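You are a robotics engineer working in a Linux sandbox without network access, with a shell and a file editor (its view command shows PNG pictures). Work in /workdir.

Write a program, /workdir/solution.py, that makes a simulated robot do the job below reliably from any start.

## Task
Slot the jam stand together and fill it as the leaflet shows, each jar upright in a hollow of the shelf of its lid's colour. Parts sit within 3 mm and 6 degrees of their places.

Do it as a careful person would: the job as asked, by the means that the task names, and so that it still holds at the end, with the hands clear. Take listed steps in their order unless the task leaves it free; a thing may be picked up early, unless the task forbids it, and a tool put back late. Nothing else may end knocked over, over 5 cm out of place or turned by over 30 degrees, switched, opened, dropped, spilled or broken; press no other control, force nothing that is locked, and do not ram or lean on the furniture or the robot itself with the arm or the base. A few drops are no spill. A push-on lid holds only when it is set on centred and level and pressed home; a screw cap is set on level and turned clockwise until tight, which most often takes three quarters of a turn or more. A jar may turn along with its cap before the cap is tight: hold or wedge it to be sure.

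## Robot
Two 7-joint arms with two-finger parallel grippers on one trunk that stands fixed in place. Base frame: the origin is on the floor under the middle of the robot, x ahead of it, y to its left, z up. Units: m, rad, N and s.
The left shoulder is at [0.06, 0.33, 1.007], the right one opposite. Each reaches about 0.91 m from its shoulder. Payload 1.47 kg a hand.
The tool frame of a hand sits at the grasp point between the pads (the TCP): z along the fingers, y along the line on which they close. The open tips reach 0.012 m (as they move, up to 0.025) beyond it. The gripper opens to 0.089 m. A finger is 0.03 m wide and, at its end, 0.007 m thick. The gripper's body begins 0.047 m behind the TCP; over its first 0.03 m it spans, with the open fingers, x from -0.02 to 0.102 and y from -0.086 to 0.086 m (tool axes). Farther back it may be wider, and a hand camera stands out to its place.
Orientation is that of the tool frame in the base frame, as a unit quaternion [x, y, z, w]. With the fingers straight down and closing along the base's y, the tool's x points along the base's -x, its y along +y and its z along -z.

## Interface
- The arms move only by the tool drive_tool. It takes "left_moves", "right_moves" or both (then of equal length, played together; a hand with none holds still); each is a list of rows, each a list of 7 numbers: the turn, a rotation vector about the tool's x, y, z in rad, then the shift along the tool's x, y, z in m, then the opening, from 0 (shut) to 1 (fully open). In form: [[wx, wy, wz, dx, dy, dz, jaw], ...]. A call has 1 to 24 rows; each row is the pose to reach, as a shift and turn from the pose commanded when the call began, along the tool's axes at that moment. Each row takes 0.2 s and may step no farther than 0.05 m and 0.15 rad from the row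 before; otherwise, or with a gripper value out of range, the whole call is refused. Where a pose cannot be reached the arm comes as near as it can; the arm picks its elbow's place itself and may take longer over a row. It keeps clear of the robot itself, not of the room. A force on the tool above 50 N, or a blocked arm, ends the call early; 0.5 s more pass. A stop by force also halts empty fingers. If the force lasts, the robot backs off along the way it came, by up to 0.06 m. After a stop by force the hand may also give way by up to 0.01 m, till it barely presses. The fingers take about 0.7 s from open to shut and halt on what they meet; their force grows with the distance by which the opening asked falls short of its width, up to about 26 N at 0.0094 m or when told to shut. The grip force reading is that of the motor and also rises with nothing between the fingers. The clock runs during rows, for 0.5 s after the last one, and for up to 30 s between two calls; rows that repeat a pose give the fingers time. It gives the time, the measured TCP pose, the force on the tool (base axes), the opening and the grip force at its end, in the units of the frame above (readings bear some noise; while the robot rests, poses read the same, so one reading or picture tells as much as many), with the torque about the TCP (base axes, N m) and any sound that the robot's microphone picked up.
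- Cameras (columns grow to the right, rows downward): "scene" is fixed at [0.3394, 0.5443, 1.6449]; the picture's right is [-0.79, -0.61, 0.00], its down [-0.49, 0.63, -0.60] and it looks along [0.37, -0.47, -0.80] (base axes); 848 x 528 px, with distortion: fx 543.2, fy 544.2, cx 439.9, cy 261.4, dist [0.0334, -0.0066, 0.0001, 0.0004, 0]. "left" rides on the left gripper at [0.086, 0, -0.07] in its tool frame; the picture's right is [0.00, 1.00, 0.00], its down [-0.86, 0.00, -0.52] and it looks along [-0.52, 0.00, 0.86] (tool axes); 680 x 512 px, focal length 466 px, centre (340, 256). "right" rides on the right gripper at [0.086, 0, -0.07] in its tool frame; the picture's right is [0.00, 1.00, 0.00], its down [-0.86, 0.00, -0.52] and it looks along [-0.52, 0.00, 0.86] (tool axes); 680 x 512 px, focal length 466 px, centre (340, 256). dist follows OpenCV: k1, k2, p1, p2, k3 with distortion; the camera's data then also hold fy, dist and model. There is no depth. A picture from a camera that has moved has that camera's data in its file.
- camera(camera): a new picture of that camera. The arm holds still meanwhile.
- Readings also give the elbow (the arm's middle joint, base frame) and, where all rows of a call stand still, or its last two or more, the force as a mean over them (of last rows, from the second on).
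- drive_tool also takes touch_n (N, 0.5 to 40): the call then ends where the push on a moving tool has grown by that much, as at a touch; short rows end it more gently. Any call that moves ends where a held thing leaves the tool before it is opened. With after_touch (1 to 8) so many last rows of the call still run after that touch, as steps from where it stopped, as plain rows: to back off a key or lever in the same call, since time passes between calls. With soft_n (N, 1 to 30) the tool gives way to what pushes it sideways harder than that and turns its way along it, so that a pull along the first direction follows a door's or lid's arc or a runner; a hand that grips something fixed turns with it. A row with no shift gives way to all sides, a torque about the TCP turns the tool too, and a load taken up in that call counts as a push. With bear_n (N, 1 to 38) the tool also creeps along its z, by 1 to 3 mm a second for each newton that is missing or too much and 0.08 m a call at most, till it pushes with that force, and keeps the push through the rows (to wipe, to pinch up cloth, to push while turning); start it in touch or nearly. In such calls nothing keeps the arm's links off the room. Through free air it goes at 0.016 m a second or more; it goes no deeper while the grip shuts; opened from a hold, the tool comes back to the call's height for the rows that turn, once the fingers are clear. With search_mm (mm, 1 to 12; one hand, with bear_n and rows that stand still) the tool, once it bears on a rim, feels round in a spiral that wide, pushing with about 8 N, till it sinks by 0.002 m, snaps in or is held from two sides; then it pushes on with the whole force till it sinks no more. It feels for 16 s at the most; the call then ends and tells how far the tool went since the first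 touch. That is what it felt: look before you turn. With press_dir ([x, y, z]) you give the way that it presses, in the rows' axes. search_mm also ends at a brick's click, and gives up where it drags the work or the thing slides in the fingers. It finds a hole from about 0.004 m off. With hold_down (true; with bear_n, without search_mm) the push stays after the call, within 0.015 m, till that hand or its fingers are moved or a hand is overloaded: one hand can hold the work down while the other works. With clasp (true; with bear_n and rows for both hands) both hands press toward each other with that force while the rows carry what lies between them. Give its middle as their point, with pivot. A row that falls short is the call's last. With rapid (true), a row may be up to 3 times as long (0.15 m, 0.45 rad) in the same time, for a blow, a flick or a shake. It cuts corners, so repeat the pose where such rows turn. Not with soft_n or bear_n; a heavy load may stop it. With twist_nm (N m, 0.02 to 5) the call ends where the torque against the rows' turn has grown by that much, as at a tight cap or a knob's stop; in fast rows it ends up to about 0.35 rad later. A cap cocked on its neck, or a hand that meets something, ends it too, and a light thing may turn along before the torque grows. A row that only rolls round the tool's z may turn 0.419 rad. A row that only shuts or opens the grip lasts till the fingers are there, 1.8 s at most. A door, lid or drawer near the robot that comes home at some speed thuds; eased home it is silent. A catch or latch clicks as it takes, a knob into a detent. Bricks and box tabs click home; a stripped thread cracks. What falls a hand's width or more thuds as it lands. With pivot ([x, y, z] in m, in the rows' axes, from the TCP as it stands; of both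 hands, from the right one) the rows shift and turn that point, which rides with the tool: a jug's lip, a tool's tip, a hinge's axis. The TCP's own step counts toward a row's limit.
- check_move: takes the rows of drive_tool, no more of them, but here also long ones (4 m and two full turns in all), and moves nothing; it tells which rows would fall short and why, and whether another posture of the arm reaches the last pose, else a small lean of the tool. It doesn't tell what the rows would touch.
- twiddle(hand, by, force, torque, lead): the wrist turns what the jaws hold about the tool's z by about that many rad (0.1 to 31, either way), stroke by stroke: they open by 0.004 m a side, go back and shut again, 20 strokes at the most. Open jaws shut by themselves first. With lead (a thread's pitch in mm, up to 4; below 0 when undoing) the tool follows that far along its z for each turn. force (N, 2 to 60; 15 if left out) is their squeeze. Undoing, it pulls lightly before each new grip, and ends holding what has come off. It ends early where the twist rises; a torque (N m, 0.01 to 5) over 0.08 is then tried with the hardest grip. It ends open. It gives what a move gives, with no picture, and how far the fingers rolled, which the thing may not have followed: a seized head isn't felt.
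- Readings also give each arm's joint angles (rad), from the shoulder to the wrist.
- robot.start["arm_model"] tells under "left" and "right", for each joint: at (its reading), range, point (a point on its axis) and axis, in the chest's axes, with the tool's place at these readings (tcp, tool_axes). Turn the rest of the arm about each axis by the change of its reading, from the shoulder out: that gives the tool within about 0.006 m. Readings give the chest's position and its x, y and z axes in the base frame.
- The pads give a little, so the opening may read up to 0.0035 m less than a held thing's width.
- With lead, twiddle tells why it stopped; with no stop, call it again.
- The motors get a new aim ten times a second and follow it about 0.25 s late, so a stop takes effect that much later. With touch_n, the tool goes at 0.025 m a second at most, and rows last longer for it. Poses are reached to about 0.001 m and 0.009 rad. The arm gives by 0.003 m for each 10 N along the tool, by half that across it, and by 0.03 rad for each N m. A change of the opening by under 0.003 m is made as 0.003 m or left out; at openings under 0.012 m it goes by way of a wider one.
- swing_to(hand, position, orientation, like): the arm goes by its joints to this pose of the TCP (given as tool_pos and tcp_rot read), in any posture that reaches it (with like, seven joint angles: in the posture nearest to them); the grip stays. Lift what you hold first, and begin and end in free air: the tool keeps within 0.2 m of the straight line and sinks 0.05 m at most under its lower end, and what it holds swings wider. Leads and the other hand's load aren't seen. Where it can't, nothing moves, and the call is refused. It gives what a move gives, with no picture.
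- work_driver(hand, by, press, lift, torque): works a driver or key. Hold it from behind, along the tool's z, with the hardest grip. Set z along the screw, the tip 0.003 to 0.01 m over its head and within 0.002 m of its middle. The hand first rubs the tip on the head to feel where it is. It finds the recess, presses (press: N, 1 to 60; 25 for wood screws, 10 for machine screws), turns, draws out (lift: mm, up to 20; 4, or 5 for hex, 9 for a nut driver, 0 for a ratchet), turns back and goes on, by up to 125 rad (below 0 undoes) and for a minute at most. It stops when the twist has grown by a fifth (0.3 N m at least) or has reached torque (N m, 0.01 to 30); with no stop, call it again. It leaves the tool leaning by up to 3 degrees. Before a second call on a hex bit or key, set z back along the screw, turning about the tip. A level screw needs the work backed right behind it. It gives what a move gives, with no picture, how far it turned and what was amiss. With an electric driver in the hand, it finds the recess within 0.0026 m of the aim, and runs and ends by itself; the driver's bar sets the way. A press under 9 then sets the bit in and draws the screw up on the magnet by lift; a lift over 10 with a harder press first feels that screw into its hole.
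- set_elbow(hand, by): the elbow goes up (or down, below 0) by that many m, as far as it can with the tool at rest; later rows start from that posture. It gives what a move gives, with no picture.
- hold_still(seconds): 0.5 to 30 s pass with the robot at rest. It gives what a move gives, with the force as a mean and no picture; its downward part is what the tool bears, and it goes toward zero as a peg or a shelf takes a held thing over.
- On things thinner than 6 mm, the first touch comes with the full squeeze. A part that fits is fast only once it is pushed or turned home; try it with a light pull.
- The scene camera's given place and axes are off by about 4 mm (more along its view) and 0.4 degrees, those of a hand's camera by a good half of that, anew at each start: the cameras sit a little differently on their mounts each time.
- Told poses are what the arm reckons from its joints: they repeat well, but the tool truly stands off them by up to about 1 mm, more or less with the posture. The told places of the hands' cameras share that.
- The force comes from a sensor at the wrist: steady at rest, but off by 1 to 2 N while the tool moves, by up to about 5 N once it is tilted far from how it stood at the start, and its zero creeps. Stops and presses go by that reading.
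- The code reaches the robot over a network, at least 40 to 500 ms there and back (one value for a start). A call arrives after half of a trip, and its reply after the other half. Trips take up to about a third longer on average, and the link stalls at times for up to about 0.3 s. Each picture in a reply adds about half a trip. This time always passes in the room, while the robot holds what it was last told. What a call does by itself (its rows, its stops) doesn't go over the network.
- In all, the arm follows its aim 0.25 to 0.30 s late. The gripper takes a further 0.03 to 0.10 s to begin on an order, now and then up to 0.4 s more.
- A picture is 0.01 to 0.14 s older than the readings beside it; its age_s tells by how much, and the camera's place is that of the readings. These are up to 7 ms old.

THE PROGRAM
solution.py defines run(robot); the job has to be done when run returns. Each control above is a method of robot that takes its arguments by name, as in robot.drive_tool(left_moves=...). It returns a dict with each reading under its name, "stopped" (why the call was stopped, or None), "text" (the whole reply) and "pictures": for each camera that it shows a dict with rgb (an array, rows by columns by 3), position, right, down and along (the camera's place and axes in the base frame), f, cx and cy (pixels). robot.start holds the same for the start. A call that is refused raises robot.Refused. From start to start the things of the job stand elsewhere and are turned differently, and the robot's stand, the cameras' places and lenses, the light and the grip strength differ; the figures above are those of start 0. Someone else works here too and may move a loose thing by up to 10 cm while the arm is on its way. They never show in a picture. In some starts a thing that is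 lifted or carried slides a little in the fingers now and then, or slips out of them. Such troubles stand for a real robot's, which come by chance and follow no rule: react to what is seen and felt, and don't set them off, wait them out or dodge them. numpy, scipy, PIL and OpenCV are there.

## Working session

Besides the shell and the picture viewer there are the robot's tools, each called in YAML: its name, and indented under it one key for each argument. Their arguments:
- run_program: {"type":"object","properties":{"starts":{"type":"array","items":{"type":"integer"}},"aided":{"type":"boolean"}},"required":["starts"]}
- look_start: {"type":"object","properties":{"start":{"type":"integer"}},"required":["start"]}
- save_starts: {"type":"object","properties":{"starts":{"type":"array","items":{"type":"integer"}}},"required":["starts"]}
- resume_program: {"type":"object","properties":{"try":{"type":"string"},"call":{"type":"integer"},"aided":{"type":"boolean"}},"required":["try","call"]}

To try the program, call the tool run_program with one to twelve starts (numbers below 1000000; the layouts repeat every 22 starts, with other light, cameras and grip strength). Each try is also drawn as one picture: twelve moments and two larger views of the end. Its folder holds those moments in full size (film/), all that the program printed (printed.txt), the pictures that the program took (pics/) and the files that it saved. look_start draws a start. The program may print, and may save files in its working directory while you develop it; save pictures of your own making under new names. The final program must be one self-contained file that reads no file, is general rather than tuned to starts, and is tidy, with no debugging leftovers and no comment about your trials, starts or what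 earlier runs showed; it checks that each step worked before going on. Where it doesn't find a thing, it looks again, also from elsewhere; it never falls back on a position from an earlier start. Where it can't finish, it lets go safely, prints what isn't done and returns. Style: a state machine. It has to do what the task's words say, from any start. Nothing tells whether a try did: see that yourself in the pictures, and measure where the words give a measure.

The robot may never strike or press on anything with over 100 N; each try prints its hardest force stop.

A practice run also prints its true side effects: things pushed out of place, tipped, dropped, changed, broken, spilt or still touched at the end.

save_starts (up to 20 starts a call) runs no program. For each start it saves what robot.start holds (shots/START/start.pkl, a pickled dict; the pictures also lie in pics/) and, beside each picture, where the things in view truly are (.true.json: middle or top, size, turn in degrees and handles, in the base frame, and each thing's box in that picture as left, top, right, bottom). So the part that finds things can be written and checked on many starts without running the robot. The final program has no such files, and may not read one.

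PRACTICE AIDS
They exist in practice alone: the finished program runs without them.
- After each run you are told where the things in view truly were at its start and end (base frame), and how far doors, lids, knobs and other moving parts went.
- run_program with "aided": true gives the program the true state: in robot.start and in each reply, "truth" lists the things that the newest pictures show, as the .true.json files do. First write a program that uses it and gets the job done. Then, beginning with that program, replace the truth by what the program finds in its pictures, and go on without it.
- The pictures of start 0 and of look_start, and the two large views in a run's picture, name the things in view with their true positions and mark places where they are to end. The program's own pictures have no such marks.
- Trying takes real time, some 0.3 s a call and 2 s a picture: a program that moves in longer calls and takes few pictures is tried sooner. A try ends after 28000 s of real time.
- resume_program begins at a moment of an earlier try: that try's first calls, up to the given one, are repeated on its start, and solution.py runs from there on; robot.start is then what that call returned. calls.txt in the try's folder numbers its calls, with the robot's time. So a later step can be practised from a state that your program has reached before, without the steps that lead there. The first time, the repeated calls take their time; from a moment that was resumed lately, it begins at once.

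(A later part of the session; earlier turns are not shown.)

View /workdir/tmp/m6.png

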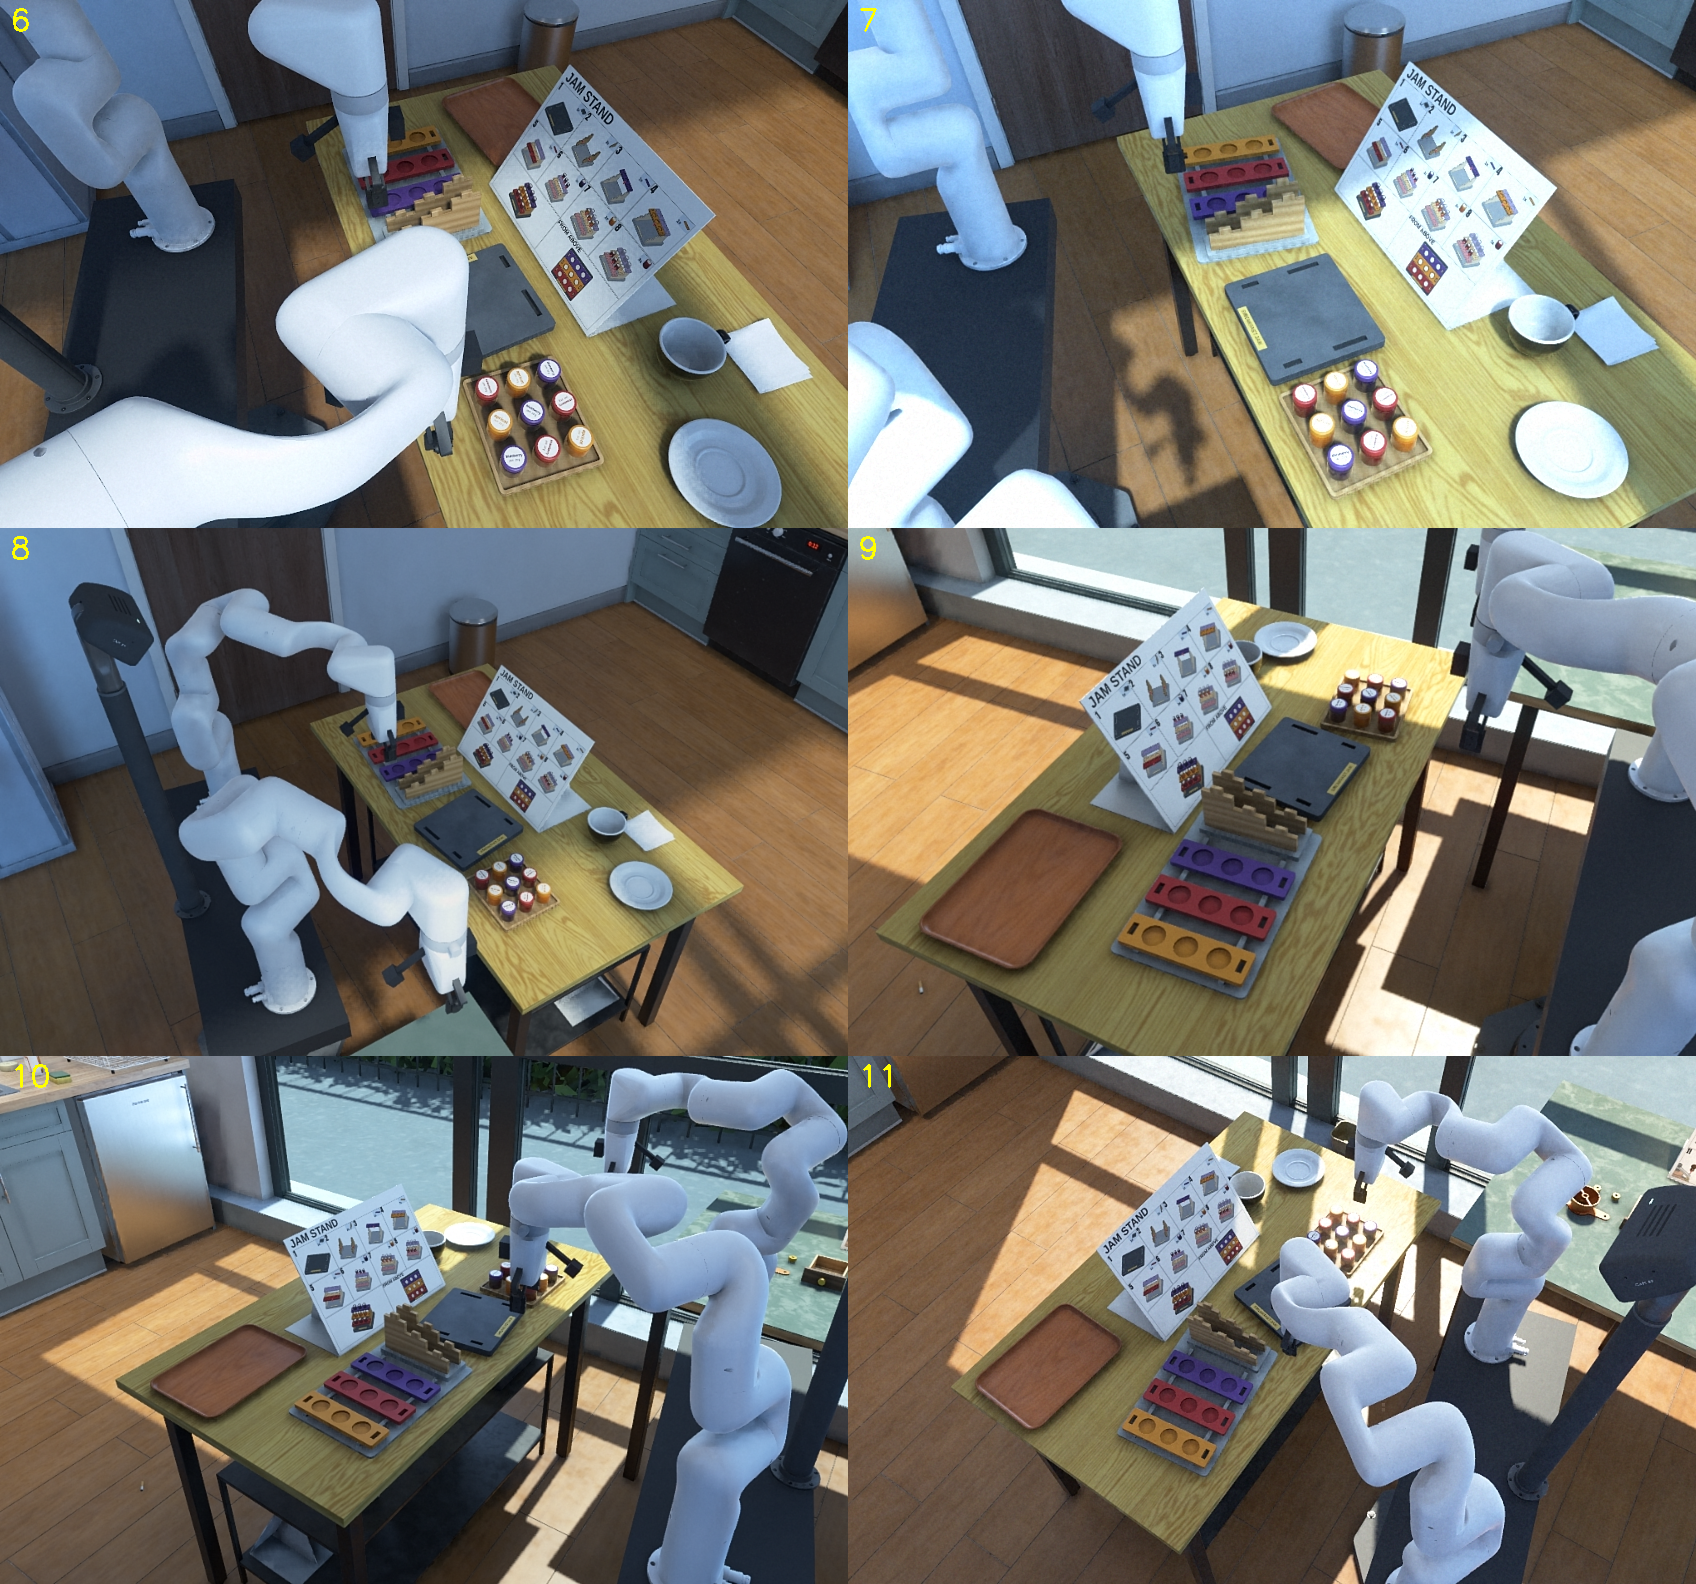

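View /workdir/tmp/m12.png

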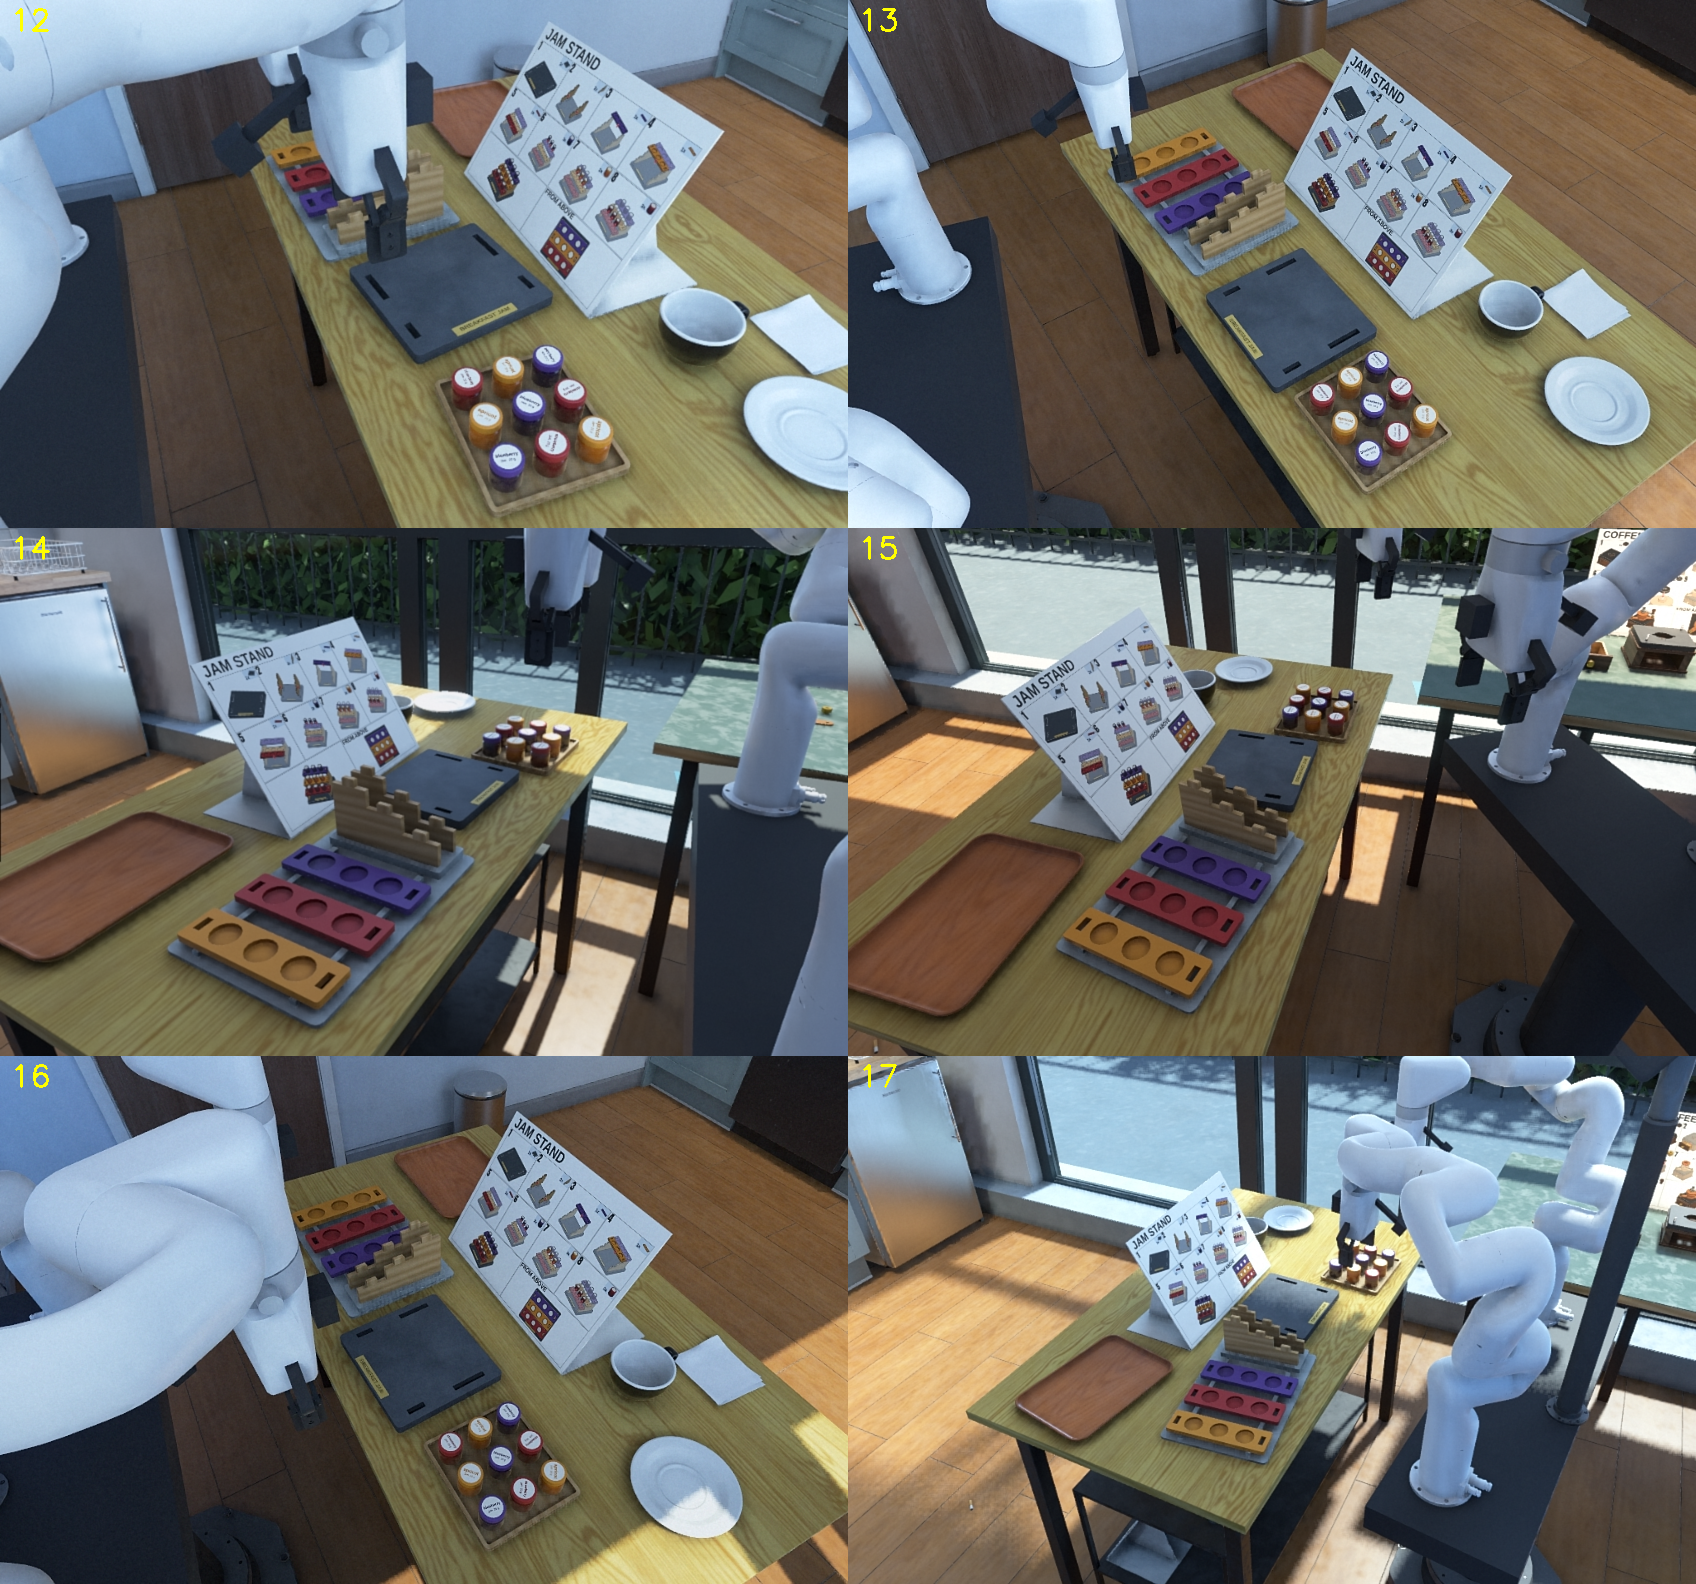

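View /workdir/tmp/m18.png

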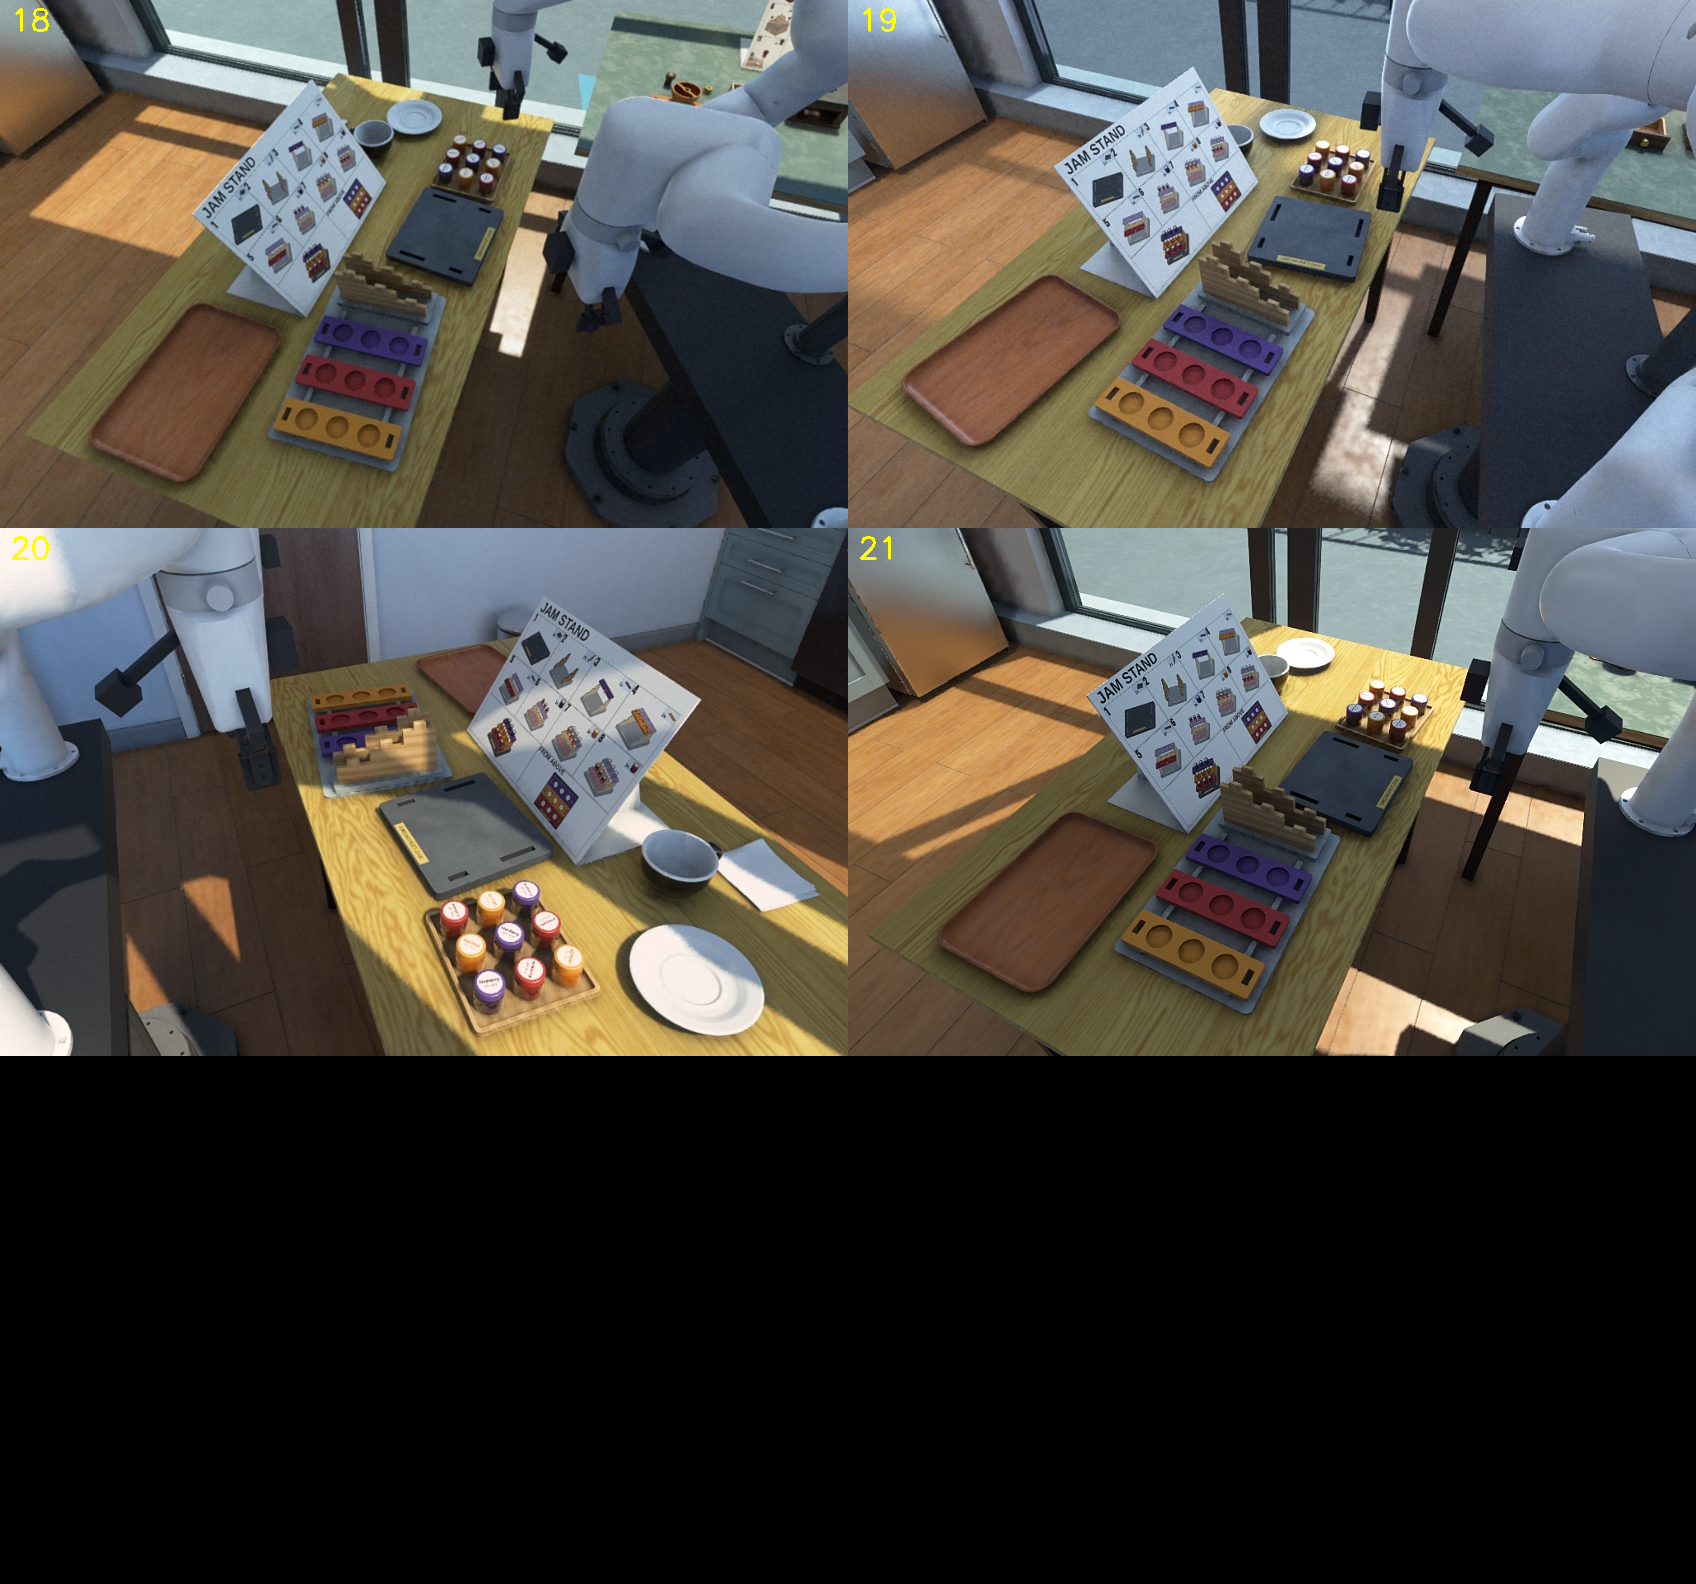

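```bash
cd /workdir; cat > solution.py <<'E'
import numpy as np, time, pickle
from scipy.spatial.transform import Rotation as Rot

def look_pose(cam_pos, target, up_hint):
    """tool pose whose camera is at cam_pos, looks at target; picture-down along up_hint"""
    a=np.array(target,float)-cam_pos; a/=np.linalg.norm(a)
    d=np.array(up_hint,float); d-=a*(d@a); d/=np.linalg.norm(d)
    r=np.cross(d,a)
    C=np.array([r,d,a]).T
    Ct=np.array([[0,1,0],[-0.856,0,-0.517],[-0.517,0,0.856]]).T
    R=Rot.from_matrix(C@Ct.T).as_matrix()
    return np.array(cam_pos)-R@np.array([0.086,0,-0.07]),R

def run(robot):
    st=robot.start
    T={}
    for t in st['truth']: T.setdefault(t['name'],[]).append(t)
    print(st['truth'])
    shots=[]
    def shot(hand,cam,tgt,down=(1,0,0)):
        p,R=look_pose(np.array(cam,float),tgt,down)
        t0=time.time()
        try:
            r=robot.swing_to(hand=hand,position=p.tolist(),orientation=Rot.from_matrix(R).as_quat().tolist())
        except robot.Refused as e:
            print('refused',e); return
        print(time.time()-t0,p,r['text'])
        t0=time.time()
        r=robot.camera(camera=hand)
        print(time.time()-t0,list(r.keys()),list(r['pictures'].keys()))
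        shots.append({k:(v if k!='pictures' else {c:dict(q) for c,q in v.items()}) for k,v in r.items()})
    r=robot.drive_tool(left_moves=[[0,0,0,0,0,-0.02,1]])
    print(r['text'],list(r.keys()),list(r['pictures'].keys()))
    r=robot.check_move(left_moves=[[0,0,0,-0.5,0,0,1]])
    print(r)
    f=np.array(T['slate foot'][0]['centre'])
    s=np.array(T['stepped side'][0]['centre'])
    sh=np.array(T['red jar shelf'][0]['centre'])
    shot('left',sh+[-0.03,0,0.22],sh+[-0.0,0,0])
    shot('left',sh+[-0.15,0.0,0.15],sh+[-0.0,0,0])
    shot('left',s+[0,0.16,0.12],s,(0,-1,0))
    shot('left',s+[-0.16,0.0,0.16],s,(1,0,0))
    shot('left',s+[-0.05,-0.02,0.22],s+[0,-0.02,0],(1,0,0))
    shot('left',sh+[-0.2,0,0.35],sh+[-0.0,0,0])
    shot('right',f+[-0.05,0,0.27],f+[0.0,0,0])
    shot('right',f+[-0.0,-0.0,0.17],s+[0.0,-0.04,0],(0,1,0))
    shot('right',f+[-0.0,-0.0,0.22],f+[0.25,0.05,0.1],(1,0,0))
    shot('right',f+[0.03,0.1,0.2],f+[0.25,0.1,0.15],(1,0,0))
    shot('right',f+[0.03,-0.05,0.17],f+[0.2,-0.05,0.07],(1,0,0))
    shot('right',f+[-0.05,-0.25,0.2],f+[0.0,-0.25,0.0],(1,0,0))
    pickle.dump(shots,open('shots.pkl','wb'))
E
```

```text
(no output)
```

run_program:
  starts: [4]
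  aided: true

```text
start 4: the program ran to its end; ended at 40 s after 26 calls; force stops 0; side effects: none; picture: runs/003_start4/film.png
truly, at the start (base frame, m): slate foot middle [0.564, -0.044, 0.76], turned -78.0 degrees; stepped side middle [0.533, 0.168, 0.815], turned -87.0 degrees; stepped side middle [0.536, 0.123, 0.815], turned -87.0 degrees; red jar shelf middle [0.523, 0.335, 0.768], turned 3.0 degrees; red jam jar middle [0.503, -0.236, 0.776], turned -85.0 degrees; red jam jar middle [0.566, -0.347, 0.776], turned -125.0 degrees; red jam jar middle [0.615, -0.284, 0.776], turned -165.0 degrees; orange jar shelf middle [0.518, 0.423, 0.768], turned 3.0 degrees; orange jam jar middle [0.508, -0.294, 0.776], turned -45.0 degrees; orange jam jar middle [0.556, -0.231, 0.776], turned -85.0 degrees; orange jam jar middle [0.62, -0.342, 0.776], turned -125.0 degrees; purple jar shelf middle [0.529, 0.248, 0.768], turned 3.0 degrees; purple jam jar middle [0.513, -0.351, 0.776], turned -5.0 degrees; purple jam jar middle [0.561, -0.289, 0.776], turned -45.0 degrees; purple jam jar middle [0.61, -0.227, 0.776], turned -85.0 degrees; ribbed parts board middle [0.526, 0.286, 0.759], turned -87.0 degrees
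truly, at the end (base frame, m): slate foot middle [0.564, -0.044, 0.76], turned -78.0 degrees; stepped side middle [0.533, 0.168, 0.815], turned -87.0 degrees; stepped side middle [0.536, 0.123, 0.815], turned -87.0 degrees; red jar shelf middle [0.523, 0.335, 0.768], turned 3.0 degrees; red jam jar middle [0.503, -0.236, 0.776], turned -85.0 degrees; red jam jar middle [0.566, -0.347, 0.776], turned -125.0 degrees; red jam jar middle [0.615, -0.284, 0.776], turned -165.0 degrees; orange jar shelf middle [0.518, 0.423, 0.768], turned 3.0 degrees; orange jam jar middle [0.508, -0.294, 0.776], turned -45.0 degrees; orange jam jar middle [0.556, -0.231, 0.776], turned -85.0 degrees; orange jam jar middle [0.62, -0.342, 0.776], turned -125.0 degrees; purple jar shelf middle [0.529, 0.248, 0.768], turned 3.0 degrees; purple jam jar middle [0.513, -0.351, 0.776], turned -5.0 degrees; purple jam jar middle [0.561, -0.289, 0.776], turned -45.0 degrees; purple jam jar middle [0.61, -0.227, 0.776], turned -85.0 degrees; rimmed jar board middle [0.561, -0.289, 0.756], turned -85.0 degrees
5, 1.046]
left_tcp_rot: [0.0, 1.0, 0.0, -0.013]
left_force: [-0.2, 0.2, 0.0]
left_moment: [-0.02, -0.02, 0.01]
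left_gripper_width: 0.089
left_finger_force: 0.1
left_joint angles: [-1.805, 0.897, 2.244, 2.169, -0.642, 1.642, -2.508]
left_elbow: [0.0509, 0.5419, 1.2151]
right_tool_pos: [0.7041, 0.0565, 0.9737]
right_tcp_rot: [0.002, 0.92, -0.001, 0.392]
right_force: [1.4, 0.6, -0.4]
right_moment: [-0.04, 0.09, -0.05]
right_gripper_width: 0.089
right_finger_force: 0.1
right_joint angles: [1.187, 0.745, -0.771, 1.51, -0.042, 0.396, -2.368]
right_elbow: [0.179, -0.134, 1.197]
chest position: [-0.0001, 0.0001, 1.0069]
chest axes: [[1.0, 0.0, 0.0], [0.0, 1.0, 0.0], [0.0, 0.0, 1.0]]
0.8659210205078125 ['stopped', 'text', 'taken', 'truth', 'pictures'] ['right']
1.2762963771820068 [ 0.70294479 -0.094       0.90933523] clock: 38.3
left_tool_pos: [0.4076, 0.3347, 1.0459]
left_tcp_rot: [0.001, 1.0, 0.0, -0.013]
left_force: [-0.2, 0.3, 0.1]
left_moment: [-0.06, -0.02, 0.01]
left_gripper_width: 0.089
left_finger_force: 0.2
left_joint angles: [-1.805, 0.897, 2.244, 2.169, -0.642, 1.642, -2.508]
left_elbow: [0.0519, 0.5421, 1.215]
right_tool_pos: [0.7026, -0.0937, 0.9094]
right_tcp_rot: [0.0, 0.969, -0.001, 0.245]
right_force: [0.6, -0.1, -0.2]
right_moment: [0.02, 0.06, 0.01]
right_gripper_width: 0.089
right_finger_force: 0.0
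right_joint angles: [0.393, 0.503, -0.014, 1.7, -0.367, 0.501, -2.475]
right_elbow: [0.2329, -0.259, 1.2379]
chest position: [-0.0001, -0.0, 1.0069]
chest axes: [[1.0, -0.0001, 0.0], [0.0001, 1.0, 0.0], [0.0, 0.0, 1.0]]
0.6318881511688232 ['stopped', 'text', 'taken', 'truth', 'pictures'] ['right']
1.482853651046753 [ 0.57562414 -0.294       0.86781288] clock: 40.3
left_tool_pos: [0.4076, 0.3348, 1.046]
left_tcp_rot: [0.001, 1.0, 0.0, -0.013]
left_force: [0.1, 0.3, 0.1]
left_moment: [-0.04, 0.01, 0.0]
left_gripper_width: 0.089
left_finger_force: 0.0
left_joint angles: [-1.805, 0.897, 2.244, 2.169, -0.642, 1.642, -2.508]
left_elbow: [0.0519, 0.5421, 1.215]
right_tool_pos: [0.5761, -0.2941, 0.868]
right_tcp_rot: [-0.002, 0.989, 0.001, -0.146]
right_force: [-0.2, 0.0, -0.7]
right_moment: [0.0, -0.01, -0.01]
right_gripper_width: 0.089
right_finger_force: 0.2
right_joint angles: [-0.649, 0.703, 0.932, 1.614, -0.485, 1.408, -2.749]
right_elbow: [0.2551, -0.425, 1.2099]
chest position: [-0.0001, 0.0001, 1.0069]
chest axes: [[1.0, -0.0002, 0.0], [0.0002, 1.0, 0.0], [0.0, 0.0, 1.0]]
0.591118574142456 ['stopped', 'text', 'taken', 'truth', 'pictures'] ['right']
```

```bash
cd /workdir; ls runs/003_start4 runs/003_start4/pics; cat runs/003_start4/calls.txt | head -8; sed -n 2,22p runs/003_start4/printed.txt | cut -c1-1500; grep -n refused runs/003_start4/printed.txt; cat runs/003_start4/pics/*left.json | head -c 700
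```

```text
runs/003_start4:
calls.txt
film
film.png
pics
printed.txt
shots.pkl
solution.py

runs/003_start4/pics:
000_left.json
000_left.png
000_right.json
000_right.png
000_scene.json
000_scene.png
004_left.json
004_left.png
007_left.json
007_left.png
009_left.json
009_left.png
012_left.json
012_left.png
014_left.json
014_left.png
016_left.json
016_left.png
019_right.json
019_right.png
022_right.json
022_right.png
024_right.json
024_right.png
027_right.json
027_right.png
029_right.json
029_right.png
031_right.json
031_right.png
1 0.8 s drive_tool
2 0.9 s check_move
3 3.3 s swing_to
4 3.4 s camera
5 5.3 s swing_to
6 5.3 s camera
7 9.7 s swing_to
8 9.7 s camera
clock: 0.8
left_tool_pos: [0.4549, 0.0853, 1.0167]
left_tcp_rot: [0.0, 1.0, 0.0, 0.0]
left_force: [0.0, 0.1, -0.3]
left_moment: [-0.01, -0.01, 0.01]
left_gripper_width: 0.089
left_finger_force: 0.0
left_joint angles: [0.421, -0.045, 0.133, 1.948, 0.007, 1.239, -2.592]
left_elbow: [0.093, 0.3079, 1.3021]
right_tool_pos: [0.3944, -0.2423, 1.0702]
right_tcp_rot: [0.0, 1.0, 0.0, 0.0]
right_force: [0.2, 0.0, -0.1]
right_moment: [-0.01, 0.04, 0.0]
right_gripper_width: 0.089
right_finger_force: 0.1
right_joint angles: [1.115, -0.599, -0.63, 2.162, -0.34, 1.487, -2.541]
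right_elbow: [0.031, -0.46, 1.2729]
left joints allow a turn about the tool's z of: [0.349, -5.585]
chest position: [-0.0001, 0.0001, 1.0069]
chest axes: [[1.0, 0.0, 0.0], [0.0, 1.0, 0.0], [0.0, 0.0, 1.0]] ['stopped', 'text', 'clock', 'left_tool_pos', 'left_tcp_rot', 'left_force', 'left_moment', 'left_gripper_width', 'left_finger_force', 'left_joint angles', 'left_elbow', 'right_tool_pos', 'right_tcp_rot', 'right_force', 'right_moment', 'right_gripper_width', 'right_finger_force', 'right_joint angles', 'right_elbow', "left joints allow a turn about the tool's z of", 'chest position', 'chest axes', 'truth', 'pictures'] []
{'stopped': None, 'text': 'left hand would fall short: row 1 (row 1: the arm is stretched; short by 0.269 m and 0.0 rad; no clear posture reaches the last pose from here)', 'left hand would fall short': 'row 1 (row 1: the arm is stretched; short by 0.269 m and 0.0 rad; no clear posture reaches the last pose from here)', 'truth': [{'name': 'slate foot', 'centre': [0.564, -0.044, 0.76], 'size': [0.23, 0.21, 0.02], 'yaw': -78.0, 'tilt': 0, 'foot_top_z': [0.75, 0.77]}, {'name': 'stepped side', 'centre': [0.533, 0.168, 0.815], 'size': [0.009, 0.183, 0.117], 'yaw': -87.0, 'tilt': 0, 'foot_top_z': [0.756, 0.873]}, {'name': 'stepped side', 'centre': [0.536, 0.123, 0.815], 'size': [0.009, 0.183, 0.117], 'yaw': -87.0, 'tilt': 0, 'foot_top_z': [0.756, 0.873]}, {'name': 'red jar shelf', 'centre': [0.523, 0.335, 0.768], 'size': [0.22, 0.058, 0.01], 'yaw': 3.0, 'tilt': 0, 'foot_top_z': [0.763, 0.773]}, {'name': 'red jam jar', 'centre': [0.503, -0.236, 0.776], 'size': [0.038, 0.038, 0.042], 'yaw': -85.0, 'tilt': 0, 'foot_top_z': [0.755, 0.797]}, {'name': 'red jam jar', 'centre': [0.566, -0.347, 0.776], 'size': [0.038, 0.038, 0.042], 'yaw': -125.0, 'tilt': 0, 'foot_top_z':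 [0.755, 0.797]}, {'name': 'red jam jar', 'centre': [0.615, -0.284, 0.776], 'size': [0.038, 0.038, 0.042], 'yaw': -165.0, 'tilt': 0, 'foot_top_z': [0.755, 0.797]}, {'name': 'orange jar shelf', 'centre': [0.518, 0.423, 0.768], 'size': [0.22, 0.058, 0.01], 'yaw': 3.0, 'tilt': 0, 'foot_top_z': [0.763, 0.773]}, {'name': 'orange
{"position": [0.3692, 0.0852, 1.0673], "right": [0.0002, 1.0, 0.0017], "down": [0.8553, -0.001, 0.5182], "along": [0.5182, 0.0014, -0.8553], "f": 465.8, "cx": 340.0, "cy": 256.0, "age_s": 0.029}{"position": [0.494, 0.3358, 0.9881], "right": [-0.0005, 1.0, 0.0001], "down": [0.9909, 0.0005, 0.1347], "along": [0.1347, 0.0002, -0.9909], "f": 465.8, "cx": 340.0, "cy": 256.0, "age_s": 0.041}{"position": [0.373, 0.3355, 0.9186], "right": [0.0013, 1.0, 0.0045], "down": [0.7064, -0.004, 0.7078], "along": [0.7078, 0.0023, -0.7064], "f": 465.8, "cx": 340.0, "cy": 256.0, "age_s": 0.039}{"position": [0.5338, 0.3278, 0.9354], "right": [1.0, -0.001, 0.0001], "down": [-0.0006, -0.6011, 0.7993], "along": [-0
```

```bash
cd /workdir; cat > mont.py <<'E'
import sys,cv2,numpy as np
out=sys.argv[1]; cols=int(sys.argv[2]); sc=float(sys.argv[3]); fs=sys.argv[4:]
ims=[]
for f in fs:
    im=cv2.imread(f)
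    if sc!=1: im=cv2.resize(im,None,fx=sc,fy=sc,interpolation=cv2.INTER_CUBIC if sc>1 else cv2.INTER_AREA)
    cv2.putText(im,'/'.join(f.split('/')[-3::2])[-28:],(4,14),0,0.45,(0,255,255),1); ims.append(im)
H=max(i.shape[0] for i in ims); W=max(i.shape[1] for i in ims)
ims=[cv2.copyMakeBorder(i,0,H-i.shape[0],0,W-i.shape[1],0) for i in ims]
while len(ims)%cols: ims.append(np.zeros_like(ims[0]))
cv2.imwrite(out,np.vstack([np.hstack(ims[j:j+cols]) for j in range(0,len(ims),cols)]))
E
P=runs/003_start4/pics; python3 mont.py tmp/a.png 2 1.2 $P/007_left.png $P/009_left.png $P/012_left.png $P/014_left.png $P/016_left.png $P/022_right.png;  python3 mont.py tmp/b.png 2 1.2 $P/019_right.png $P/024_right.png $P/027_right.png $P/029_right.png $P/031_right.png $P/004_left.png
```

```text
(no output)
```

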